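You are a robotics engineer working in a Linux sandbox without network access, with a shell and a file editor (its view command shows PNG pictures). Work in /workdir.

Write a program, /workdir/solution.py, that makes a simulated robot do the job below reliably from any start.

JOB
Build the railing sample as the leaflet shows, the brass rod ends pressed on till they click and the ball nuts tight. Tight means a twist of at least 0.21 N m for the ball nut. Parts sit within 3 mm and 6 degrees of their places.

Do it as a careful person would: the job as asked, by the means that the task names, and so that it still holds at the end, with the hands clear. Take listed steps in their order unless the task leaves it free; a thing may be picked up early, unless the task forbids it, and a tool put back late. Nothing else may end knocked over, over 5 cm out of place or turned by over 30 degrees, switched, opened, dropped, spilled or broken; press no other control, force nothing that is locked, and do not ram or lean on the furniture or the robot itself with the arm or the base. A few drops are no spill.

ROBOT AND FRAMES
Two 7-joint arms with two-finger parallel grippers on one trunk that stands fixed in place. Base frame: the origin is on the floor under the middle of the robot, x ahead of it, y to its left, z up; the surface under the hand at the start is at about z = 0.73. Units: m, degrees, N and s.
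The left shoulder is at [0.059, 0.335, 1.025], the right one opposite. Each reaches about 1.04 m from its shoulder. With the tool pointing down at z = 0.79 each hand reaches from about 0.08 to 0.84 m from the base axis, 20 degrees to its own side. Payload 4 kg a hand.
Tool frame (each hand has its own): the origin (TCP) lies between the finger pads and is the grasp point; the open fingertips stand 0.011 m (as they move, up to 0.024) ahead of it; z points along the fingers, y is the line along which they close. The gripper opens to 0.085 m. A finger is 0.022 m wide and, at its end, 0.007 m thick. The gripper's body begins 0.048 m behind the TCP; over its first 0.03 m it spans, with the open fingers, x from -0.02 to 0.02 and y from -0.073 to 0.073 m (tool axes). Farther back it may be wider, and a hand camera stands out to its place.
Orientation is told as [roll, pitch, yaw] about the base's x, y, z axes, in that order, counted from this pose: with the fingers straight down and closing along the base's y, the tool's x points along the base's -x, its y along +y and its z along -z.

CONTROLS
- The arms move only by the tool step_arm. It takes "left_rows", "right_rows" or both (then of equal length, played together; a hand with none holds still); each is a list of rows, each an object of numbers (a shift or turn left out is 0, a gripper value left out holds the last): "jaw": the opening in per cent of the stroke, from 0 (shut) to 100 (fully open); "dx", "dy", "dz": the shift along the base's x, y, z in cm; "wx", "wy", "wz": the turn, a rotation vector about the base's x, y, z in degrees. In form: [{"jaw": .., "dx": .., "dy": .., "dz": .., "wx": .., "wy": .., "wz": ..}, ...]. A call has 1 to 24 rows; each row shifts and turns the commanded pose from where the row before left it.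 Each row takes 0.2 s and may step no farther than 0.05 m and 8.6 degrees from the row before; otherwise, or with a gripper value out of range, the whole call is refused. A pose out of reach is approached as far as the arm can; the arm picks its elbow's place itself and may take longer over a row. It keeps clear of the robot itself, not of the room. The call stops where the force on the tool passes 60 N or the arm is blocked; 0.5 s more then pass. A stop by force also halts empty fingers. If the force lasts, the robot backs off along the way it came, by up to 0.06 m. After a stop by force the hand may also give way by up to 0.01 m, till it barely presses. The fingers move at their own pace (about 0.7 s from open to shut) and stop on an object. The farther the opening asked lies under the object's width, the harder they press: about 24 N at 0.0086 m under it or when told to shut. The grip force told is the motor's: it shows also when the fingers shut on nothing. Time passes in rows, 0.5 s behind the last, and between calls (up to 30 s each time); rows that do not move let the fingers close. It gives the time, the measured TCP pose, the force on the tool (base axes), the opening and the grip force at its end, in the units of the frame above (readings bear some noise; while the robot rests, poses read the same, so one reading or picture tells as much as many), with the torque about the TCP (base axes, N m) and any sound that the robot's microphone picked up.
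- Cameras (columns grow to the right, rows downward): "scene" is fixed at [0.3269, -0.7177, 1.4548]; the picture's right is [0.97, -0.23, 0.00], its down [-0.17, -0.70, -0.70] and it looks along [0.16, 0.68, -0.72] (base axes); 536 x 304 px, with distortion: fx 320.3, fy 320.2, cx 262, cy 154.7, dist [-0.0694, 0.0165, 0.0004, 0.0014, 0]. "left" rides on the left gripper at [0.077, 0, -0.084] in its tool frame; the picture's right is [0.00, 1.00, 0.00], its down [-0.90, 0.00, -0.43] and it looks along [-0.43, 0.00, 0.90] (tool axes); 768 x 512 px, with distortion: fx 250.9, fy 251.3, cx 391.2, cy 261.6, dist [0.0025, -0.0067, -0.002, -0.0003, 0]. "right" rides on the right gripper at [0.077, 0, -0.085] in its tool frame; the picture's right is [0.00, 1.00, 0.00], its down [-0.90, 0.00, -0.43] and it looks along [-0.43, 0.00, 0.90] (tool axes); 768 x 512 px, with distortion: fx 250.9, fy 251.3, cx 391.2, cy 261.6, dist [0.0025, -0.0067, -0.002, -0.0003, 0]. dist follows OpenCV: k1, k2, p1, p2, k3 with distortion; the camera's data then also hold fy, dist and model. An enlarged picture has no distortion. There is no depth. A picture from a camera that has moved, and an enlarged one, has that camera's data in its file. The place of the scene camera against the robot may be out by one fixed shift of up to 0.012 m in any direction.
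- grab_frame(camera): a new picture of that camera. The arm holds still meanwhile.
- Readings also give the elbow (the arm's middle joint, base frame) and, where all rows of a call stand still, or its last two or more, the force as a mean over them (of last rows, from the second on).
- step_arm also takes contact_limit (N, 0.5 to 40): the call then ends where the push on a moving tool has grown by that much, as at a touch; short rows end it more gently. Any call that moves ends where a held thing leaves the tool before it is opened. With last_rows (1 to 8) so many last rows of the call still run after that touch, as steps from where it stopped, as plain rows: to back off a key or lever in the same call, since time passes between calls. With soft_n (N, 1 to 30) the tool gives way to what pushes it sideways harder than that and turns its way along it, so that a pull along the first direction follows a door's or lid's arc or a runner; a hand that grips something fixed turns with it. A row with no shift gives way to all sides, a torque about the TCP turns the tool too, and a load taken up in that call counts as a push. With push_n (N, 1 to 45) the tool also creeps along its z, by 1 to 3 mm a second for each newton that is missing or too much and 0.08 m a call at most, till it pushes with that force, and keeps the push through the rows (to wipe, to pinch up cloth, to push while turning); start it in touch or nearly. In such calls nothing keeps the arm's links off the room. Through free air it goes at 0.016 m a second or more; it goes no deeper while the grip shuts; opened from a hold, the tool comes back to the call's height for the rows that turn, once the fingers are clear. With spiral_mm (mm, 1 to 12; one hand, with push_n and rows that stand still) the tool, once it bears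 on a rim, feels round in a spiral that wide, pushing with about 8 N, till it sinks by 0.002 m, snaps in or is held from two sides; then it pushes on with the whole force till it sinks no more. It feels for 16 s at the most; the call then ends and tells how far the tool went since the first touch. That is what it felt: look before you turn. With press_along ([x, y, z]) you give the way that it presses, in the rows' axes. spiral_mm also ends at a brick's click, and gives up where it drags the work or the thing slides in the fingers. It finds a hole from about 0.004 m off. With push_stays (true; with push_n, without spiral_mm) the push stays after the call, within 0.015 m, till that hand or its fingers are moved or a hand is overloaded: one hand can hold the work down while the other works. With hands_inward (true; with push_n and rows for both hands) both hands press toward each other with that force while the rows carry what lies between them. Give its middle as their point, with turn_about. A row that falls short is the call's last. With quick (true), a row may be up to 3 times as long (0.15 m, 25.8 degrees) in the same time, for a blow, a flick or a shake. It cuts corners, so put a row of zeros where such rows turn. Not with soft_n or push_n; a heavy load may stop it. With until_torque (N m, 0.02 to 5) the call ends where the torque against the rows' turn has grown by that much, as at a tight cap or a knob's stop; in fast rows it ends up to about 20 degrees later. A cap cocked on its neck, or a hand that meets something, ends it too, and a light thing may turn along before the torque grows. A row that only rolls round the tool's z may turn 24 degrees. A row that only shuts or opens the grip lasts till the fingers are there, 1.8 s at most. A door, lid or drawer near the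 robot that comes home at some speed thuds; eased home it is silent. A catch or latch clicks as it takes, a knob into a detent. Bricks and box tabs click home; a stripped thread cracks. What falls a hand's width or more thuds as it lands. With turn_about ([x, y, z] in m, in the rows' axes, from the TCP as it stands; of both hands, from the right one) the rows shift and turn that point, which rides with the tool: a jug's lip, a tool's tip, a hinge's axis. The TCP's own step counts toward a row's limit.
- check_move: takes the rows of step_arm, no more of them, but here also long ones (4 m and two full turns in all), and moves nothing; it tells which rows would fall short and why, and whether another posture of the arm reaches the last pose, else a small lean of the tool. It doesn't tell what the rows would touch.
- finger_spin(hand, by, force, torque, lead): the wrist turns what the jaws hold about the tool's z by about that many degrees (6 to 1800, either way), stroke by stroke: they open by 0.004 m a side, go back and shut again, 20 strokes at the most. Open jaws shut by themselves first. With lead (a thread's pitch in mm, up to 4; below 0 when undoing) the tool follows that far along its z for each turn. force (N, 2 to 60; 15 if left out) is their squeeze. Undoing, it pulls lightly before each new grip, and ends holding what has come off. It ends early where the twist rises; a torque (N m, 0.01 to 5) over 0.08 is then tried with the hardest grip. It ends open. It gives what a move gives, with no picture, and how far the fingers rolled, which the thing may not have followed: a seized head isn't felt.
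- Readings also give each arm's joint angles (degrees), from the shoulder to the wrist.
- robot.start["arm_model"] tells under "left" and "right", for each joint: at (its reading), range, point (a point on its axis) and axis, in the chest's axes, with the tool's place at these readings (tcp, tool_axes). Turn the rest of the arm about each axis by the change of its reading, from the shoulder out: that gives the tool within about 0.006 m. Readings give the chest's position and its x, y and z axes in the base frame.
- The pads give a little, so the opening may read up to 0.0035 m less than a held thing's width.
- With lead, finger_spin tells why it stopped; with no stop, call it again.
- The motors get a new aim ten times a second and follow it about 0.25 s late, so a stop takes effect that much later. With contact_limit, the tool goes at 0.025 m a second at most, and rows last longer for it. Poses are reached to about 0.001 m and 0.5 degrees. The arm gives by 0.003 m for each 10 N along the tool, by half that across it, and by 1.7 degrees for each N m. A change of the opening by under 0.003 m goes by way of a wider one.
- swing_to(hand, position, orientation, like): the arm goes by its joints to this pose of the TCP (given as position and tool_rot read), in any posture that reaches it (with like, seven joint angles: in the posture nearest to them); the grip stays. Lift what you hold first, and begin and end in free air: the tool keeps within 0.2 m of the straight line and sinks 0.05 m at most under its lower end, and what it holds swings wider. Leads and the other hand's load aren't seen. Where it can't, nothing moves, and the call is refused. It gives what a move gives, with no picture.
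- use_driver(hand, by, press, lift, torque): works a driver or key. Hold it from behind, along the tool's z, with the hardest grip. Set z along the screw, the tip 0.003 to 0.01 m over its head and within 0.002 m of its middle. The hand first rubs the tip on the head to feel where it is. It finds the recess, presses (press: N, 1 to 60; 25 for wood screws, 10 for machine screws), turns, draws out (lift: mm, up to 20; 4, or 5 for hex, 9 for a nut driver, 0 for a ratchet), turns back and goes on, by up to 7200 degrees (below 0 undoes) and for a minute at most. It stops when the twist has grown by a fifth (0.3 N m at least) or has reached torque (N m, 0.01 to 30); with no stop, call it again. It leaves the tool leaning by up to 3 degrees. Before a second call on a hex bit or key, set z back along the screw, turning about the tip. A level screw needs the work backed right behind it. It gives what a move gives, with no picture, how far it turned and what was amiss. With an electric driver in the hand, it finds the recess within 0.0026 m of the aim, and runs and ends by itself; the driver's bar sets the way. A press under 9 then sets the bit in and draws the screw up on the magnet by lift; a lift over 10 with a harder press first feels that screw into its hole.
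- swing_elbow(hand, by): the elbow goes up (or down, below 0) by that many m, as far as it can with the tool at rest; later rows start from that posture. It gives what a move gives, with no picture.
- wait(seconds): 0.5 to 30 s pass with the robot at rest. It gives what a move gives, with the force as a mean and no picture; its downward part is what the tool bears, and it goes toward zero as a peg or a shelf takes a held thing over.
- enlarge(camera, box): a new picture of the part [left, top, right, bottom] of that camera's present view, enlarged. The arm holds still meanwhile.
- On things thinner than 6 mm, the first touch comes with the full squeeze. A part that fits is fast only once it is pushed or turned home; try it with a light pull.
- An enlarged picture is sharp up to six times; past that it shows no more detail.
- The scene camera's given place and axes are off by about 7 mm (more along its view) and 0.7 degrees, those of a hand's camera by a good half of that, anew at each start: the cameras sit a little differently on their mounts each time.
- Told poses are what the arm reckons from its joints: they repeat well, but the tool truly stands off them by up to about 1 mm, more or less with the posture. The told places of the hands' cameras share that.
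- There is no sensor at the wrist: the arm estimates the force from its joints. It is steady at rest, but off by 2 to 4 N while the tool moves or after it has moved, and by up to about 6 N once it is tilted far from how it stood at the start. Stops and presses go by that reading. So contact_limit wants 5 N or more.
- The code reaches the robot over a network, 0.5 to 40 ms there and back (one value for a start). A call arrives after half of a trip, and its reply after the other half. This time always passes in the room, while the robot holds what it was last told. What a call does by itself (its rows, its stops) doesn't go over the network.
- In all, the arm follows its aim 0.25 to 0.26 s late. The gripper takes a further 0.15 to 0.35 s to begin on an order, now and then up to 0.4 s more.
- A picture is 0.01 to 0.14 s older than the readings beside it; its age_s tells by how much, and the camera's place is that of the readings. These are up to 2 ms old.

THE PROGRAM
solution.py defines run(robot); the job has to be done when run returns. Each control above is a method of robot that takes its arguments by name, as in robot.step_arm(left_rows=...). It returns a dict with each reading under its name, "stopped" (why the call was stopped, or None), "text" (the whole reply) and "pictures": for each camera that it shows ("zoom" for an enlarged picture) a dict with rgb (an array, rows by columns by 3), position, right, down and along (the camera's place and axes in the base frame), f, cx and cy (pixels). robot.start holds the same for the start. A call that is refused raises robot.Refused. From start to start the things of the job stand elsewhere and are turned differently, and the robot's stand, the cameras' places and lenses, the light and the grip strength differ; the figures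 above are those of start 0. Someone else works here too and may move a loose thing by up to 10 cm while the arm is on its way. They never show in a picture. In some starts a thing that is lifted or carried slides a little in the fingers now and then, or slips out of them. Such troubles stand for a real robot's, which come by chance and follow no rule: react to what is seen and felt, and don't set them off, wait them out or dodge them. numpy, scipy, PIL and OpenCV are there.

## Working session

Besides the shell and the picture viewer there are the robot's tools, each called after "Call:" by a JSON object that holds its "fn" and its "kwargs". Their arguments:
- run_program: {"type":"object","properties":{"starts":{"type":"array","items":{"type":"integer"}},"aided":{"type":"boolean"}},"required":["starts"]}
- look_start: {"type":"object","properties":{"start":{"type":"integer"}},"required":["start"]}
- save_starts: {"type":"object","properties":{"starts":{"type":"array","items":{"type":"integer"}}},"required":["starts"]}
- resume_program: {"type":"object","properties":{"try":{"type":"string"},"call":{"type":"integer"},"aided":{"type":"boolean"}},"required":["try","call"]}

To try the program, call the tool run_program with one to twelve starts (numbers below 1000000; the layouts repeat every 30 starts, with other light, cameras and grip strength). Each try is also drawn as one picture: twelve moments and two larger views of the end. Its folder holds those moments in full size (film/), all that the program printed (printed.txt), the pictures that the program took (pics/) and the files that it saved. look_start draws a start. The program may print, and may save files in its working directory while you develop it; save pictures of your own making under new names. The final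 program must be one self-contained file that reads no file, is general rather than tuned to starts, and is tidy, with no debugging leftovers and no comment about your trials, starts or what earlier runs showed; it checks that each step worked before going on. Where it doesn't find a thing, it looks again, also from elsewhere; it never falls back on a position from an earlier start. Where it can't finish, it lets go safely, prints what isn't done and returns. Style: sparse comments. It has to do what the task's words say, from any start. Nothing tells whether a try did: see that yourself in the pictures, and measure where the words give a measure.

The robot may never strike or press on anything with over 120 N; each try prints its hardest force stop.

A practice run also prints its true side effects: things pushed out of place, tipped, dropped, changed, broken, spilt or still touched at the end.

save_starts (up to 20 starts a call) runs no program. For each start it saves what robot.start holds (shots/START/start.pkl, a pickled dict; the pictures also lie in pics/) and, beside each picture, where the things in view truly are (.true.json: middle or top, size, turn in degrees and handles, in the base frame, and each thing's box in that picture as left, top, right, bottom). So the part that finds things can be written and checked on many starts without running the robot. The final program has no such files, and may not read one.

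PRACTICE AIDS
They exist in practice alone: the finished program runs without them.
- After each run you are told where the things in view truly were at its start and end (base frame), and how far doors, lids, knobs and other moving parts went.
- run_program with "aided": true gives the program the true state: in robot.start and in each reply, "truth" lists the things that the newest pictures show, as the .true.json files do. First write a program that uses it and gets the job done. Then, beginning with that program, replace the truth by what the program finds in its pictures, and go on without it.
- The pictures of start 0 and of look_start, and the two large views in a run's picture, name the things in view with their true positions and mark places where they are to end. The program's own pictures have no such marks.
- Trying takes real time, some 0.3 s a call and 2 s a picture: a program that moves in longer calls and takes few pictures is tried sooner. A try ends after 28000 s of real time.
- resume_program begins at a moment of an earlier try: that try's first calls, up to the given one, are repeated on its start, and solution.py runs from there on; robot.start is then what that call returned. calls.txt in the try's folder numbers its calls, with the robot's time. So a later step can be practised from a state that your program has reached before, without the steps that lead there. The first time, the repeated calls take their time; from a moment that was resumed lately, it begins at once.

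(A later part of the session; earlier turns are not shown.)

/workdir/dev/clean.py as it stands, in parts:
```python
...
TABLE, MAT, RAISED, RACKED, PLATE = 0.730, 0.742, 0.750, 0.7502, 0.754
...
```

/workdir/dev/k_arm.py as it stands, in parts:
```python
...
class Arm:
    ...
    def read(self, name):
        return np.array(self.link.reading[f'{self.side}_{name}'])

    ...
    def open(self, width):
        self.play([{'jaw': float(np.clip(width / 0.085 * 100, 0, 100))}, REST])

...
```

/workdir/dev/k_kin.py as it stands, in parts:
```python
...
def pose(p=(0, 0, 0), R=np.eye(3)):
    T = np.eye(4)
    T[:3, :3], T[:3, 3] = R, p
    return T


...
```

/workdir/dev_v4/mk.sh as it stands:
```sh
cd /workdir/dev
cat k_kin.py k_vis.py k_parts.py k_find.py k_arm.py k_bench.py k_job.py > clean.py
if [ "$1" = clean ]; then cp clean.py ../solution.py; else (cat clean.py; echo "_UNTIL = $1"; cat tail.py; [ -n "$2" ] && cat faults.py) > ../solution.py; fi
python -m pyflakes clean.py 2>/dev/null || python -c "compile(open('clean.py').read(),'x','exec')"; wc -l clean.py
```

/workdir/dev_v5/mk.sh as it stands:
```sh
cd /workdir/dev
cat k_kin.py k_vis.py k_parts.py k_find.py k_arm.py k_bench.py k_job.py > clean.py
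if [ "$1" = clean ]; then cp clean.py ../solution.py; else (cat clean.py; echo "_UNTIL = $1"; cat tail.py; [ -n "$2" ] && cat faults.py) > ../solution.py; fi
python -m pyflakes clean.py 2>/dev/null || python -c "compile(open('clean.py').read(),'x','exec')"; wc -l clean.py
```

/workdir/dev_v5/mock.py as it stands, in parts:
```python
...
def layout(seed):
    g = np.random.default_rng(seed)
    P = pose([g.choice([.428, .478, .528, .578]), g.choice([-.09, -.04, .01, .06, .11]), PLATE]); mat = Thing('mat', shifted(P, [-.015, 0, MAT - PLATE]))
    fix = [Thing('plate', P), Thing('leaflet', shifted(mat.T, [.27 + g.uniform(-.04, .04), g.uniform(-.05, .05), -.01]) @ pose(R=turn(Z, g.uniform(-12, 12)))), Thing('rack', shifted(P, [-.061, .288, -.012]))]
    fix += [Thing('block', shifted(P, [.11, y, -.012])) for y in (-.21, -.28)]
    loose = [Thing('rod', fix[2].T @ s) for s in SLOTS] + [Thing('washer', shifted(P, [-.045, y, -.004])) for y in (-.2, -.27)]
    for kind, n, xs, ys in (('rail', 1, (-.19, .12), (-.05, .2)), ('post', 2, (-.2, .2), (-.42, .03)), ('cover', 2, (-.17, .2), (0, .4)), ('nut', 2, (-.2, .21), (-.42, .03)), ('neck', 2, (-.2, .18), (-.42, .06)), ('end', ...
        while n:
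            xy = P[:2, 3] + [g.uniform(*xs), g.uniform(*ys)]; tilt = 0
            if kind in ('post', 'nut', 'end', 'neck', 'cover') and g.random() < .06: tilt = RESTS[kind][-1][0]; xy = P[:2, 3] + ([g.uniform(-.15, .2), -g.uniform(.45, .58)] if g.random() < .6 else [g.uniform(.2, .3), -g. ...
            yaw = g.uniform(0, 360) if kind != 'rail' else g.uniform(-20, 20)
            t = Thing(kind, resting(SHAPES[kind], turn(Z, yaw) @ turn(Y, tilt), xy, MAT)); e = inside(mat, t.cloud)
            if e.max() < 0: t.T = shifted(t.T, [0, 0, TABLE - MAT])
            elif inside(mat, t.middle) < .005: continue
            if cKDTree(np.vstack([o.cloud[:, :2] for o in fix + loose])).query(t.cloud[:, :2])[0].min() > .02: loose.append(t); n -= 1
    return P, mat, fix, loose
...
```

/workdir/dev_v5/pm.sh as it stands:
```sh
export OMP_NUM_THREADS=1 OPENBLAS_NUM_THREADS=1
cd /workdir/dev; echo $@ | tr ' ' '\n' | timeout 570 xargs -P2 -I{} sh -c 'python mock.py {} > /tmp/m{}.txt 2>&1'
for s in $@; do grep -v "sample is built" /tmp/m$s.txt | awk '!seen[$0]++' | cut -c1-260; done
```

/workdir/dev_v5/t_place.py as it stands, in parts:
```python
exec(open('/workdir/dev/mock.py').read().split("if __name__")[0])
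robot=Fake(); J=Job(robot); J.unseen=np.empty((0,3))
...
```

```bash
cd /workdir/dev; sed -n 1,320p k_job.py
```

```text
# Grips in the part's frame: the tool's lean, and where the fingertips lie (mm). The spare ones only serve to set a part down anew.
GRIPS = {'post': [(0, 0, 134), (45, 0, 95), (65, 5, 105)], 'cover': [(40, 2.4, 7.9)], 'rod': [(110, 4.5, 16.8), (110, 2.5, 16)],
         'end': [(30, 5.5, 6.5), (45, 2, 8.5)], 'neck': [(0, 0, 1), (15, 2.6, 3.8), (30, 5.5, 6.5), (45, 4, 8.5)],
         'rail': [(0, 0, 2), (20, 0, 6)], 'washer': [(0, 0, 0.2), (20, 7, 3.8)], 'nut': [(0, 0, 14)]}
SPARE_GRIPS = {'post': [(30, 5, 125), (-62, -5, 105), (62, 5, 70)], 'end': [(0, 0, 2)], 'nut': [(25, 4.5, 15.5), (45, 6.5, 18.6)],
               'cover': [(0, 0, 1), (20, 0, 5), (-90, -8, 6), (90, 8, 6), (-140, -2.4, 6.1), (135, 2.4, 5.7)],
               'washer': [(35, 7, 6.5), (-90, -7, 3), (90, 7, 3), (-140, -7, 1.5), (135, 7.5, 0.6)]}
# Tilts at which a part may be set down, the best first; a flat one falls on its foot from a slant.
TILTS = {kind: [tilt for tilt, _ in RESTS[kind]] for kind in PARTS} | dict.fromkeys(('cover', 'washer', 'rail'), [0, 30, 55, 72, 90])
PERIODS = {'post': 180, 'cover': 90, 'rail': 180}
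ENTRIES = {'post': 0.038, 'cover': POST_TOP, 'rod': ROD_LENGTH, 'end': 0.009}
PUSH = pose([-0.0146, 0, -0.0237], aim(0, 110))
ROD_STOP = 0.028
NUT_TURN, NUT_TRAVEL, TIGHT = 2190, 0.0076, 0.21
# How far short of its place a part that is let go on its way may come to rest.
HALTS = {'rod': np.linspace(0, 0.18, 13), 'end': (0, 0.003, 0.006), 'nut': (0, NUT_TRAVEL / 2, NUT_TRAVEL)}
Grip = namedtuple('Grip', 'cost T width gap lift proper')
Plan = namedtuple('Plan', 'cost arm thing grip options')


def grips(kind, spare=False):
    """The grips that are made for a kind, each with a wide and a narrow gap beside the part."""
    for rank, (lean, x, z) in enumerate(SPARE_GRIPS.get(kind, []) * spare + GRIPS[kind]):
        T = pose([x * MM, 0, z * MM], aim(0, lean)) @ pose(-fingertip(WIDTHS[kind]) * Z)
        for yaw, (cost, gap) in product({'post': (0, 90), 'rail': (90,)}.get(kind, (0,)), ((0, 0.016), (5, 0.009))):
            cost += rank * (1 if kind == 'post' else 3)
            yield Grip(cost, pose(R=turn(Z, yaw)) @ T, WIDTHS[kind], gap, (6 if spare else 2) * MM, True)


def makeshifts(thing):
    """Grips from above on a part however it lies: square to a long one, across any side of a small one."""
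    heading = np.degrees(np.arctan2(*np.linalg.svd(thing.cloud[:, :2] - thing.middle[:2], full_matrices=False)[2][0, ::-1]))
    yaws = heading + np.arange(0, 360, 180 if thing.shape.radius > 0.05 else 15)
    for yaw, lean, share, depth in product(yaws, (0, 20, -20), (0.5, 0.35, 0.65, 0.2, 0.8), (0.9, 0.75, 0.58)):
        cloud = thing.cloud @ aim(yaw)
        x = cloud[:, 0].min() + share * np.ptp(cloud[:, 0])
        band = cloud[np.abs(cloud[:, 0] - x) < 0.011]
        low, (_, width, height) = band.min(axis=0), np.ptp(band, axis=0)
        if width < 0.066:
            tips = pose(aim(yaw) @ [x, low[1] + width / 2, low[2] + min(depth * height, 0.028)], aim(yaw, lean))
            cost = width / MM / 2 + abs(lean) / 4 + 30 * abs(share - 0.5) + 15 * (1 - depth)
            yield Grip(cost, inv(thing.T) @ tips @ pose(-fingertip(width) * Z), width, 0.012, MM, False)


def alike(kind, T):
    """The poses in which a part lies just the same."""
    if kind not in PERIODS:
        T = T @ pose(R=turn(Z, np.degrees(np.arctan2(-T[2, 1], -T[2, 0]))))
    faces = [T, T @ about(SHAPES[kind].middle, turn(Y, 180))] if kind in ('neck', 'rail') else [T]
    return [face @ pose(R=turn(Z, angle)) for face in faces for angle in range(0, 360, PERIODS.get(kind, 30 if abs(T[2, 2]) > 0.7 else 15))]


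def nearest(kind, T, reference):
    """The like pose that is turned least from the reference."""
    T = max(alike(kind, T), key=lambda U: np.trace(U[:3, :3].T @ reference[:3, :3]))
    if kind in PERIODS:
        return T
    R = T[:3, :3].T @ reference[:3, :3]
    return T @ pose(R=turn(Z, np.degrees(np.arctan2(R[1, 0] - R[0, 1], R[0, 0] + R[1, 1]))))


def strain(arm, poses):
    """How awkward it is for the arm to work through these poses; infinite if it can't."""
    T = poses[0]
    ease = arm.ease(poses[[0, -1]]).min() if T[2, 2] < -0.35 and abs(T[2, 1]) < 0.72 else 0
    across = max(-T[1, 3] * arm.chain.outward - 0.15, 0)
    return max(15 - ease, 0) + 25 * abs(T[2, 1]) + 100 * across if ease > 3 else np.inf


def easiest(options):
    """The least strain among (strain, option) pairs, and the options that come near it."""
    least = min((cost for cost, _ in options), default=np.inf)
    return least, [option for cost, option in options if cost < least + 4]


def regrip(view, tool, thing):
    """The pose of a held part in the tool's frame, as a picture shows it; it can only sink and swivel between the pads."""
    shape, T, pads, hinge = thing.shape, tool @ thing.grip, tool @ pose(0.012 * Z), tool[:3, 1]
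    best = fit([view], shape, T, pads, (0.5, 0.3, 0.5, 0.1, 0.4, 0.1), (1.6, 1.2, 0.9, 0.6))
    aside, long = unit(np.cross(hinge, Z)), shape.radius > 0.05
    near = (0 if thing.kind == 'end' else 9, 0.3 if long else 1, 5, 1.3, 0.4, 0.1)
    far = (20 if long else 45, 0.6 if long else 1.5, 20 if long else 8, 4, 0.8, 0.15)
    for swivel, angle, sink, stray, step, gain in (near, far):
        turned = [about(pads[:3, 3], turn(hinge, angle)) @ T for angle in grid((swivel, angle))[:, 0]]
        shifts = (grid((sink, step), (stray, step)) + [sink - 1.5, 0]) @ [np.cross(hinge, aside), aside] * MM
        slid = fit([view], shape, seek([view], shape, turned, shifts, step * MM), pads, (0.5, 0.3, 0.5, 0.1, 1, 0.1), (1.2, 0.9, 0.6))
        best = slid if support([view], shape, slid) > support([view], shape, best) + gain else best
        if support([view], shape, best) > 0.4 or thing.kind in ('end', 'nut'):
            break
    return inv(tool) @ best


class Job(Bench):
    def __init__(self, robot):
        super().__init__(robot)
        self.slack = set()

    def picks(self, arm, thing, grip):
        """Clear ways to take this grip, each as the hover, the tool's pose below it and the part's pose."""
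        racks = [other for other in self.fixtures if other.kind == 'rack' and thing.kind == 'rod']
        obstacles, top, options = self.cloud(*racks, *[thing] * grip.proper), thing.cloud[:, 2].max(), []
        hand, shut = hand_shape(round((grip.width + grip.gap) / MM)), hand_shape(round(grip.width / MM))
        local = np.vstack([hand.cloud, hand.vertices, shut.vertices])
        for T in alike(thing.kind, thing.T) if grip.proper else [thing.T]:
            points = apply(T @ grip.T, local)
            rise = max((self.ground.height(points) + np.where(local[:, 2] > -0.015, 0.3 * MM, 6 * MM) - points[:, 2]).max(), 0)
            height = max(top - points[:, 2].min() + 0.025, 0.05)
            poses = np.array([shifted(T @ grip.T, (rise + z) * Z) for z in np.linspace(height, 0, 5)])
            cost = strain(arm, poses) if rise <= grip.lift else np.inf
            if cost < np.inf and (room := hand.clearance(poses, obstacles, 0.008)) > (2.5 if grip.proper else 1) * MM:
                options.append((cost + (rise + 0.008 - room) / MM, (poses[0], poses[-1], T)))
        return easiest(options)

    def placings(self, arm, thing, grip, targets, way, entry):
        """Clear ways to bring the part to one of the targets in this grip, each as the hover and the tool's last pose."""
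        hand, obstacles, options = hand_shape(round(grip.width / MM) + 16), self.cloud(thing), []
        short = ROD_STOP if thing.kind == 'rod' and entry else 0.0
        sinking, gap = (0, 2.5 * MM) if grip.proper else (0.012, MM)
        for D in [T @ grip.T for target in targets for T in alike(thing.kind, target)]:
            if D[2, 2] < 0:
                poses = np.array([shifted(D, -way * d) for d in np.linspace(entry + 0.025, short + 0.007, 6)])
                sunk = max(MAT - 2 * MM - apply(D, hand.vertices)[:, 2].min(), 0)
                cost = strain(arm, poses) + 3 * sunk / MM if sunk <= sinking else np.inf
                if cost < np.inf and hand.clearance(poses, obstacles, 0.004) > gap:
                    options.append((cost, (poses[0], shifted(D, -way * short))))
        return easiest(options)

    def ways_to_place(self, arm, course):
        """The like for the part in the hand, as it sits there."""
        return self.placings(arm, arm.held, Grip(0, inv(arm.held.grip), arm.held.width, 0, 0, False), *course)[1]

    def approach(self, kind, index):
        """A part's place, the way along which it goes there, and how far before it the part is still free."""
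        target = self.place(kind, index)
        free = ENTRIES[kind] if kind in ('post', 'rod', 'end') else STUD_TOP - STACK[kind]
        return [target], target[:3, 2] * (1 if kind == 'rod' else -1), free

    def aside(self, thing, arms, tilt):
        """The like for setting a part down where these arms can reach it; one that must lie is turned to suit the last of them."""
        kind, spins = thing.kind, (0, 90) if thing.kind == 'post' and tilt else (0,)
        yaws = np.arange(0, 360 if tilt else PERIODS.get(kind, 1), 45) + np.random.uniform(0, 45)
        poses = [T for yaw in yaws for T in self.free_spots(arms, thing, turn(Z, yaw) @ turn(Y, tilt))]
        if tilt > 75:
            poses = [T for T in poses if any(self.picks(arms[-1], Thing(kind, T), grip)[1] for grip in grips(kind, True))] or poses
        return [T @ pose(R=turn(Z, spin)) for T in poses for spin in spins], -Z, 0.0

    def plan(self, arm, thing, course, choices):
        """The least awkward of these grips in which the arm can both pick the part up and take it on its course."""
        best = Plan(np.inf, arm, thing, None, None)
        for grip in sorted(choices, key=lambda grip: grip.cost):
            if best.cost > grip.cost + 2:
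                cost, options = self.picks(arm, thing, grip)
                cost += grip.cost
                if cost < best.cost:
                    cost += self.placings(arm, thing, grip, *course)[0]
                    best = min(best, Plan(cost, arm, thing, grip, options), key=lambda plan: plan.cost)
        return best if best.options else None

    def pick(self, plan, views):
        _, arm, thing, grip, options = plan
        kind, thing.failures = thing.kind, thing.failures + 1
        arm.open(grip.width + grip.gap)
        hover, G, T = options[arm.travel([option[:2] for option in options], self.obstacles(arm))]
        view = arm.photo(thing.box(0.015)).among(self.others(thing))
        views = views[-3:] + [view]
        seen = weigh(views, kind, T, 0 if thing.plain else 2, close=True)
        actual = nearest(kind, seen.T, T)
        astray = np.linalg.norm(seen.middle - thing.middle) > 0.004
        if astray or np.trace(actual[:3, :3].T @ T[:3, :3]) < 2.97:
            actual = T
        there = view.agreement(thing.shape, actual, grid((1.5, 0.5), (1.5, 0.5), None) * MM)[0].max() > DOUBTFUL + 0.05
        doubt = not there or astray and seen.score > thing.score
        if doubt and thing.failures % 3 or kind == 'post' and drilled(views, actual) is not actual:
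            thing.plain = False
            raise Setback(f'the {kind} does not lie as it seemed to')
        G, thing.T = actual @ inv(T) @ G, actual
        arm.settle(shifted(G, min(hover[2, 3] - G[2, 3] - 0.02, 0.05) * Z), 0.6 * MM)
        if not self.advance(arm, G, -Z, 1.5 * MM, 0.0):
            self.unseen = np.vstack([self.unseen, apply(arm.T, [[0, y * (arm.read('opening') / 2 + 0.004), 0.022] for y in (1, -1)])])
            thing.plain = False
            raise Setback(f'the fingers met something beside the {kind}')
        arm.open(0)
        for _ in range(3):
            # Fingers that have caught a rod's head move on to its shaft.
            if kind == 'rod' and grip.proper and 0.0155 < arm.read('opening') < 0.02:
                arm.open(grip.width + grip.gap)
                arm.shift(3 * MM * thing.T[:3, 2], rest=1)
                thing.T = thing.T @ pose(3 * MM * Z)
                arm.open(0)
        thing.width = grip.width if grip.proper else float(arm.read('opening'))
        if not arm.holds(thing.width):
            thing.plain, thing.failures = False, thing.failures + 2 * (thing.score < SURE)
            raise Setback(f'the fingers missed the {kind}')
        off = inv(thing.T @ grip.T) @ arm.T
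        thing.grip = inv(grip.T @ pose(off[:3, 3] * [1, 0, 1], turn(Y, np.degrees(rotvec(off[:3, :3])[1]))))
        if kind == 'washer' and abs(thing.T[2, 3] - RAISED) < 2 * MM:
            self.fixtures.append(Thing('block', shifted(thing.T, -0.012 * Z)))
        self.loose.remove(thing)
        arm.held, thing.failures, way_out, thing.way_out = thing, 0, thing.way_out, LIFT
        arm.shift(way_out, step=0.01)

    def advance(self, arm, T, way, within, beyond=2 * MM, limit=8):
        """Feels along a way till the tool is at this pose; tells whether it got there."""
        gap = (T[:3, 3] - arm.T[:3, 3]) @ way
        for _ in range(4):
            arm.shift(way * (gap + beyond), step=0.004, contact_limit=limit)
            before, gap = gap, (T[:3, 3] - arm.T[:3, 3]) @ way
            if gap < within or before - gap < 1.5 * MM:
                break
        return gap < within

    def carry(self, arm, targets, way, entry):
        """Takes the held part to just before one of the targets; gives the part's pose there."""
        thing, options = arm.held, self.ways_to_place(arm, (targets, way, entry))
        if not options:
            raise Setback(f'the {thing.kind} cannot be placed in this grip')
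        hover, _ = options[arm.travel(options, self.obstacles(arm))]
        return shifted(hover @ thing.grip, way * (entry + 0.025))

    def aim_at(self, arm, target, way, distance):
        """Looks how the part sits in the fingers and lines it up this far before the target; gives the tool's last pose."""
        thing = arm.held
        thing.T = arm.T @ thing.grip
        before, thing.grip = thing.grip, regrip(arm.photo(thing.box(0.012)).among(self.things), arm.T, thing)
        if np.degrees(np.linalg.norm(rotvec((thing.grip @ inv(before))[:3, :3]))) > 11:
            raise Setback(f'the {thing.kind} has swivelled in the fingers')
        D = nearest(thing.kind, target, arm.T @ thing.grip) @ inv(thing.grip)
        if arm.miss(shifted(D, -way * (distance + 0.02))) > 0.004:
            arm.line(shifted(D, -way * (distance + 0.02)), step=0.01)
        arm.settle(shifted(D, -way * distance))
        return D

    def release(self, arm):
        thing, arm.held = arm.held, None
        thing.T = arm.T @ thing.grip
        arm.open(thing.width + 0.016)
        return thing

    def withdraw(self, arm):
        arm.shift(-0.03 * arm.T[:3, 2], step=0.015)

    def set_down(self, arm, course):
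        D = self.aim_at(arm, self.carry(arm, *course), -Z, 0.012)
        self.advance(arm, D, -Z, 0.5 * MM, 3 * MM, 6)
        thing = self.release(arm)
        thing.T, thing.failures = D @ thing.grip, 1
        thing.plain = abs(thing.T[2, 2] - np.cos(np.radians(TILTS[thing.kind][0]))) < 0.05
        self.loose.append(thing)
        arm.shift(0.04 * Z, step=0.015)

    def restage(self, thing, taker):
        """Stands a part that rests oddly or is hard to get at on a clear spot, or at least lays it there."""
        for source in (lambda: grips(thing.kind, True), lambda: makeshifts(thing)):
            for tilt, arm in product(TILTS[thing.kind], self.nearest_arms(thing.middle)):
                course = self.aside(thing, (arm, taker), tilt)
                if self.plan(arm, thing, course, source()):
                    views = self.inspect(arm, thing)
                    if plan := self.plan(arm, thing, course, source()):
                        self.pick(plan, views)
                        return self.set_down(arm, course)
        thing.plain, thing.failures = False, thing.failures + 2 * (thing.score < SURE)
        raise Setback(f'there is no way to grip the {thing.kind}')

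    def candidates(self, kind):
        """The loose parts of a kind, the surest first; one that has come to lie on the plate goes before all."""
        for thing in [thing for thing in self.loose if thing.failures > 4]:
            self.dismiss(thing)
        if kind in self.missed or not any(thing.kind == kind for thing in self.loose):
            self.hunt(kind)
        parts = sorted((thing for thing in self.loose if thing.kind == kind), key=lambda part: part.failures - part.score - part.plain)
        if not parts:
            raise Setback(f'no {kind} was found')
        return [part for part in parts if inside(self.plate, part.cloud).max() > -3 * MM] or parts

    def fetch(self, kind, index):
        """Picks up a part of this kind in a grip that suits its place; gives the arm."""
        parts, course = self.candidates(kind), self.approach(kind, index)
        first = parts[0]
        able = {'rod': [self.left], 'end': [self.right]}.get(kind) or self.nearest_arms(first.middle)
        for _ in range(5):
            if not first.plain:
                self.inspect(self.nearest_arms(first.middle)[0], first)
            plans = [plan for part in parts for arm in able if part.plain and (plan := self.plan(arm, part, course, grips(kind)))]
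            if not plans:
                costs = [min(self.placings(arm, first, grip, *course)[0] for grip in grips(kind)) for arm in able]
                if min(costs) == np.inf:
                    raise Setback(f'the place of the {kind} cannot be reached')
                self.restage(first, able[np.argmin(costs)])
                continue
            _, arm, thing, *_ = min(plans, key=lambda plan: plan.cost + 2 * (plan.arm is not self.gauged) - 5 * plan.thing.score +
                                    np.random.uniform(0, 5 * plan.thing.failures))
            if self.gauged is not arm:
                self.gauge(arm)
            views, course = self.inspect(arm, thing), self.approach(kind, index)
            if thing.plain and (plan := self.plan(arm, thing, course, grips(kind))):
                self.pick(plan, views)
                return arm
        raise Setback(f'the {kind} cannot be gripped as it lies')

    def enter(self, arm, D, way):
        """Feels on to this pose and tells whether the part went in; a nut must also sink with its first turn."""
        kind = arm.held.kind
        if not self.advance(arm, D, way, 6 * MM if kind == 'rod' else 2 * MM):
            return False
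        if kind == 'nut':
            angle = arm.span(1)
            arm.roll(angle, NUT_TRAVEL * angle / NUT_TURN)
            if arm.T[2, 3] - D[2, 3] + NUT_TRAVEL * angle / NUT_TURN > 1.6 * MM:
                arm.roll(-angle, -NUT_TRAVEL * angle / NUT_TURN)
                return False
        return True

    def seat(self, arm, kind, index):
        """Slides the held part onto its spigot, post or stud, or into its holes."""
        targets, way, free = self.approach(kind, index)
        target = self.carry(arm, targets, way, free)
        if kind == 'nut':
            arm.wind_back()
```

```bash
cd /workdir/dev; sed -n 320,620p k_job.py
```

```text
            arm.wind_back()
        short = {'rod': ROD_STOP, 'nut': NUT_TRAVEL}.get(kind, 0.0)
        for offset in (0, np.cross(way, np.random.normal(0, MM, 3))):
            D = shifted(self.aim_at(arm, shifted(target, offset), way, free + 0.004), -way * short)
            if kind == 'cover':
                self.advance(arm, shifted(D, -way * (POST_TOP + 0.004)), way, MM, 0.0)
            if self.enter(arm, D, way):
                return
            if kind != 'rod':
                arm.play([REST] * 2, push_n=8, spiral_mm=3, press_along=way.tolist())
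                if self.enter(arm, D, way):
                    return
            arm.shift(way * ((D[:3, 3] - arm.T[:3, 3]) @ way + short - free - 0.024), step=0.01)
        raise Setback(f'the {kind} would not go home')

    def push_rod(self, index, out=0.0):
        """Brings the shut left fingers against the head of a rod that stands out so far; gives how far it then does."""
        arm, rod = self.left, self.place('rod', index)
        D, way = rod @ PUSH, rod[:3, 2]
        start = shifted(D, -way * (out + 0.013))
        self.parked.discard(arm)
        arm.open(0)
        arm.travel([[start, D]], self.obstacles(arm))
        arm.settle(start, 0.6 * MM)
        arm.shift(way * (out + 0.016), step=0.003, contact_limit=7)
        return (D - arm.T)[:3, 3] @ way

    def thread(self, index):
        """Grips a rod between the posts and lifts its drooping tip into the far hole."""
        arm, rod, options = self.left, self.place('rod', index), []
        way, obstacles = rod[:3, 2], self.cloud(self.built['rod', index])
        arm.open(0.026)
        for roll, lean, along in product(range(-40, 41, 10), (80, 95, 110), (0.115, 0.1)):
            G = shifted(rod, -2 * MM * Z) @ pose(along * Z, turn(Z, roll)) @ pose(6 * MM * X, aim(0, lean)) @ pose(-fingertip(0.01) * Z)
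            poses = np.array([shifted(G, 0.016 * way)] + [shifted(G, -G[:3, 2] * d) for d in np.linspace(0, 0.08, 5)])[::-1]
            if arm.hand.clearance(poses, obstacles, 0.008) > 5 * MM and strain(arm, poses) < np.inf:
                options.append(poses[[0, -2]])
        if not options:
            raise Setback('the rod cannot be reached between the posts')
        hover, G = options[arm.travel(options, self.obstacles(arm))]
        arm.line(G, step=0.01, contact_limit=8)
        arm.settle(G, 0.6 * MM)
        arm.open(0)
        for lift in (2, 3.5, 0.5, 5) if arm.holds(WIDTHS['rod']) else ():
            arm.settle(shifted(G, (lift * Z - 2 * way) * MM), 0.6 * MM)
            if self.advance(arm, shifted(G, 0.016 * way), way, 3 * MM, 0.0, 6):
                break
        arm.open(0.026)
        arm.line(hover, step=0.02)

    def drive(self, index):
        """Pushes a rod home that stands out of the near post."""
        rod = self.built['rod', index]
        way = rod.T[:3, 2]
        self.use(self.left)
        for _ in range(4):
            out = self.push_rod(index, (self.place('rod', index) - rod.T)[:3, 3] @ way)
            rod.T = self.short_of('rod', index, out)
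            self.left.shift(-0.04 * way)
            if out < 2 * MM:
                return
            self.follow_plate(rod)
            if 0.02 < (self.place('rod', index) - rod.T)[:3, 3] @ way < 0.046:
                self.thread(index)
                self.follow_plate(rod)
        raise Setback('the rod would not go home')

    def follow_plate(self, rod):
        """Measures the plate anew, which a stuck rod may have pushed along."""
        T = rod.T
        self.gauge(self.left)
        rod.T = shifted(rod.T, T[:3, 2] * ((T - rod.T)[:3, 3] @ T[:3, 2]))

    def squeeze(self, way, distance):
        step = dict(zip(('dx', 'dy', 'dz'), (100 * distance * way).tolist()))
        self.link.call('step_arm', right_rows=[step, REST, REST], left_rows=[{key: -value for key, value in step.items()}, REST, REST])

    def click(self, index):
        """Presses the held end onto its pin while the left hand backs the rod."""
        left, right = self.arms
        targets, way, free = self.approach('end', index)
        target = self.carry(right, targets, way, free)
        for _ in range(2):
            if self.push_rod(index, 0.01) > 3 * MM:
                raise Setback('the rod is not home')
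            backed, D = left.T[:3, 3], self.aim_at(right, target, way, free + 0.004)

            def gap():
                return (D[:3, 3] - right.T[:3, 3] + left.T[:3, 3] - backed) @ way

            right.shift(way * (free + 0.004), step=0.002, contact_limit=7)
            if gap() > 0.005:
                right.play([REST] * 2, push_n=6, spiral_mm=3, press_along=way.tolist())
            steps = 1
            while 'snap' not in self.link.heard and steps < 8 and gap() < 0.005:
                self.squeeze(way, MM)
                steps += 1
            self.squeeze(way, MM)
            self.squeeze(way, -steps * MM)
            if 'snap' in self.link.heard:
                self.built['end', index] = self.release(right)
                self.withdraw(right)
                left.shift(0.04 * way)
                return
            right.shift(-way * 0.028, step=0.01)
        raise Setback('the end would not click')

    def twist(self, arm):
        """The peaks of the torque against short turns of the tool."""
        torques = []
        for _ in range(13):
            arm.play([{'wz': -5.0}])
            torques.append(arm.read('wrist_torque')[2])
        return np.mean(sorted(torques[1:])[-4:])

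    def regrasp(self, arm):
        arm.open(0.05)
        arm.wind_back()
        arm.open(0)
        if not arm.holds(WIDTHS['nut']):
            raise Setback('the nut came off its stud')

    def tighten(self, index):
        """Runs a nut down and turns on till the fingers slip on it."""
        nut, grip = self.built['nut', index], next(grips('nut'))
        self.slack.add(index)
        for arm in sorted(self.arms, key=lambda arm: arm is not self.active):
            if options := self.placings(arm, nut, grip, [nut.T], -Z, 0.006)[1]:
                break
        else:
            raise Setback('the nut cannot be reached')
        self.use(arm)
        arm.open(0.05)
        hover, G = options[arm.travel(options, self.obstacles(arm))]
        arm.settle(hover, 0.6 * MM)
        if not self.advance(arm, G, -Z, 1.5 * MM, 0.0):
            raise Setback('the fingers met something beside the nut')
        turned, travel = 0, max(nut.T[2, 3] - self.place('nut', index)[2, 3], 0)
        for extra in (50, 400, 1100, 2200):
            while turned < NUT_TURN + extra:
                self.regrasp(arm)
                angle = max(min(arm.span(1), NUT_TURN + extra - turned), 20)
                sink = min(NUT_TRAVEL * angle / NUT_TURN, travel)
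                arm.roll(angle, sink)
                turned, travel = turned + angle, travel - sink
            if arm.span(1) < 80:
                self.regrasp(arm)
                arm.roll(60)
            gripped = self.twist(arm)
            arm.open(0.05)
            arm.roll(-83)
            arm.roll(18)
            if gripped - self.twist(arm) >= TIGHT:
                self.slack.discard(index)
                break
        self.withdraw(arm)

    def mount(self, kind, index):
        """Fetches a part and lets it go in its place; a rod or a nut is then only started."""
        self.link.heard = ''
        arm = self.fetch(kind, index)
        if kind == 'end':
            return self.click(index)
        self.seat(arm, kind, index)
        thing = self.built[kind, index] = self.release(arm)
        thing.T = self.short_of(kind, index, (self.place(kind, index) - thing.T)[:3, 3] @ self.approach(kind, index)[1])
        if kind == 'rod':
            arm.shift(-0.04 * thing.T[:3, 2])
        else:
            self.withdraw(arm)

    def short_of(self, kind, index, distance):
        return shifted(self.place(kind, index), -distance * self.approach(kind, index)[1])

    def halts(self, kind, index):
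        """The part in each pose in which it may rest on its way in; a rod droops to one side or the other."""
        target = self.place(kind, index)
        droops = [about(apply(target, 0.015 * Z), turn(target[:3, 1], angle)) for angle in ((-1.6, 0, 1.6) if kind == 'rod' else (0,))]
        return [Thing(kind, droop @ self.short_of(kind, index, distance)) for distance in HALTS.get(kind, (0,)) for droop in droops]

    def trace(self, kind, index):
        """A part that was lost close to its place may be in it, or have come to rest on the way there."""
        cloud, unseen = np.vstack([guess.cloud for guess in self.halts(kind, index)]), self.unseen
        if kind not in self.missed or np.linalg.norm((cloud - self.missed[kind])[:, :2], axis=1).min() > 0.05:
            return
        try:
            self.unseen = np.vstack([unseen, cloud])
            views = list(self.sides(kind))
        finally:
            self.unseen = unseen
        guesses = self.halts(kind, index)
        scores = np.max([self.shown(view, guesses) for view in views] + [np.zeros(len(guesses))], axis=0)
        thing = guesses[scores.argmax()]
        if scores.max() > DOUBTFUL + 0.05 and (kind != 'end' or 'snap' in self.link.heard):
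            thing.T = self.short_of(kind, index, 0.18) if kind == 'rod' else thing.T
            self.built[kind, index] = thing
        elif scores.max() > DOUBTFUL + 0.05:
            thing.way_out = 0.06 * thing.T[:3, 2]
            self.loose.append(thing)
        elif thing := self.perched(kind, index, views):
            self.loose.append(thing)
        else:
            return
        del self.missed[kind]

    def perched(self, kind, index, views):
        """A part that has come to hang askew on its post, if there is one."""
        if kind not in ('cover', 'neck', 'washer', 'nut') or self.phantoms:
            return None
        guess = Thing(kind, self.short_of(kind, index, POST_TOP if kind == 'cover' else 0.005))
        thing = askew([self.unexplained(view) for view in views], guess)
        thing.way_out, thing.failures = 0.065 * Z, 1
        return thing if thing.score > DOUBTFUL + 0.05 else None

    def let_go(self, arm):
        """Sets the held part down on a clear spot, or failing that wherever it first bears."""
        self.use(arm)
        for tilt in TILTS[arm.held.kind]:
            course = self.aside(arm.held, [arm], tilt)
            if self.ways_to_place(arm, course):
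                with suppress(Setback):
                    return self.set_down(arm, course)
                break
        if arm.held and arm.holds(arm.held.width):
            with suppress(Setback):
                arm.shift([0, 0, TABLE - arm.T[2, 3]], step=0.004, contact_limit=6)
        if arm.held:
            self.lose(self.release(arm))
            arm.shift(0.04 * Z, step=0.015)

    def recover(self):
        """Empties the hands and takes them clear."""
        self.link.call('wait', seconds=1)
        self.gauged = None
        for arm in sorted(set(self.arms) - self.parked, key=lambda arm: bool(arm.held)):
            if arm.held and not arm.holds(arm.held.width):
                self.lose(arm.held)
                arm.held = None
            if arm.held:
                self.let_go(arm)
            else:
                arm.open(min(arm.read('opening') + 0.016, 0.085))
                if arm.clearance(arm.T[None], self.cloud()) < 0.015:
                    self.withdraw(arm)

    def install(self, kind, index):
        key, self.phantoms = (kind, index), []
        for attempt in range(12):
            try:
                if attempt:
                    self.recover()
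                    self.trace(kind, index)
                if kind == 'end' and attempt == 3:
                    self.install('rod', index)
                if key not in self.built:
                    self.mount(kind, index)
                if kind == 'rod':
                    self.drive(index)
                if kind == 'nut':
                    self.tighten(index)
                if any(self.shown(view, [self.built[key]])[0] > DOUBTFUL for view in self.sides(kind)):
                    return
                raise Setback('it does not show in its place')
            except Setback as setback:
                print(f'{kind} {index + 1}: {setback}')
                if key in self.built:
                    self.lose(self.built.pop(key))
        raise Setback(f'{kind} {index + 1} could not be fitted')

    def build(self):
        self.explore()
        for _ in range(3):
            for post in [thing for thing in self.loose if thing.kind == 'post' and thing.score < SURE]:
                with suppress(Setback):
                    self.inspect(self.nearest_arms(post.middle)[0], post)
            if 'post' not in self.lacking():
                break
            self.hunt('post')
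        self.unseen = np.empty((0, 3))
        for kind, count in PARTS.items():
            for index in range(count):
                self.install(kind, index)


def run(robot):
    job = Job(robot)
    try:
        job.build()
    except Setback as setback:
        print(setback)
        with suppress(Setback):
            job.recover()
    for arm in job.arms:
        with suppress(Setback):
            job.park(arm)
    undone = [f'{kind} {index + 1}' for kind, count in PARTS.items() for index in range(count) if (kind, index) not in job.built]
    undone += [f'nut {index + 1} tight' for index in job.slack if ('nut', index) in job.built]
    print('not done: ' + ', '.join(undone) if undone else 'the sample is built')
```

```bash
cd /workdir; nproc; python - <<'E'
import re
p='/workdir/dev/mock.py'; s=open(p).read()
s=s.replace("P = pose([g.choice([.428, .478, .528, .578]), g.choice([-.09, -.04, .01, .06, .11]), PLATE]);",
"P = pose([g.choice([.428, .478, .528, .578]), g.choice([-.09, -.04, .01, .06, .11]), PLATE])\n    if seed >= 600: P[:2, 3] = .628 + .05 * (seed >= 700), [-.09, -.04, .01, .06, .11][seed % 5]\n   ")
open(p,'w').write(s)
E
sh dev/mk.sh None; sh dev/pm.sh 600 601 602 603 604 605
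```

```text
2
1966 clean.py
600 [ 0.628 -0.09 ] t 1040 calls 494 pics 126 cpu 44 ['nut cost 9', 'restage nut [ 0.07 -0.57 -0.01] t0.2>1.0']
601 [ 0.628 -0.04 ] t 1163 calls 538 pics 145 cpu 56 ['cover cost 12', 'restage cover [ 0.18 -0.55 -0.02] t-1.0>0.3', 'restage cover [-0.14 -0.16  0.01] t0.3>1.0', 'restage nut [ 0.04 -0.26  0.01] t1.0>1.0']
602 [0.628 0.01 ] t 1124 calls 508 pics 130 cpu 57 ['cover cost 12', 'rod [-43, -37]', 'rod [-43, -37]', 'rod [-43, -37]', 'restage nut [ 0.21  0.01 -0.  ] t1.0>1.0']
603 [0.628 0.06 ] t 1064 calls 500 pics 132 cpu 44 ['rod [-43, -37]', 'rod [-43, -37]', 'rod [-43, -37]', 'restage nut [ 0.18 -0.37  0.01] t1.0>1.0']
604 [0.628 0.11 ] t 1138 calls 535 pics 140 cpu 61 ['post cost 34', 'restage post [ 0.29 -0.43 -0.01] t0.0>0.0', 'rod [-43, -37]', 'rod [-43, -37]', 'end [-44, -37]', 'end [-44, -37]', 'end [-44, -37]', 'neck cost 9', 'restage nut [ 0.01 -0.54 -0.01] t0.2>1.0'
605 [ 0.628 -0.09 ] t 1002 calls 486 pics 126 cpu 50 ['nut cost 9', 'restage nut [ 0.15 -0.48 -0.01] t0.2>1.0']
```

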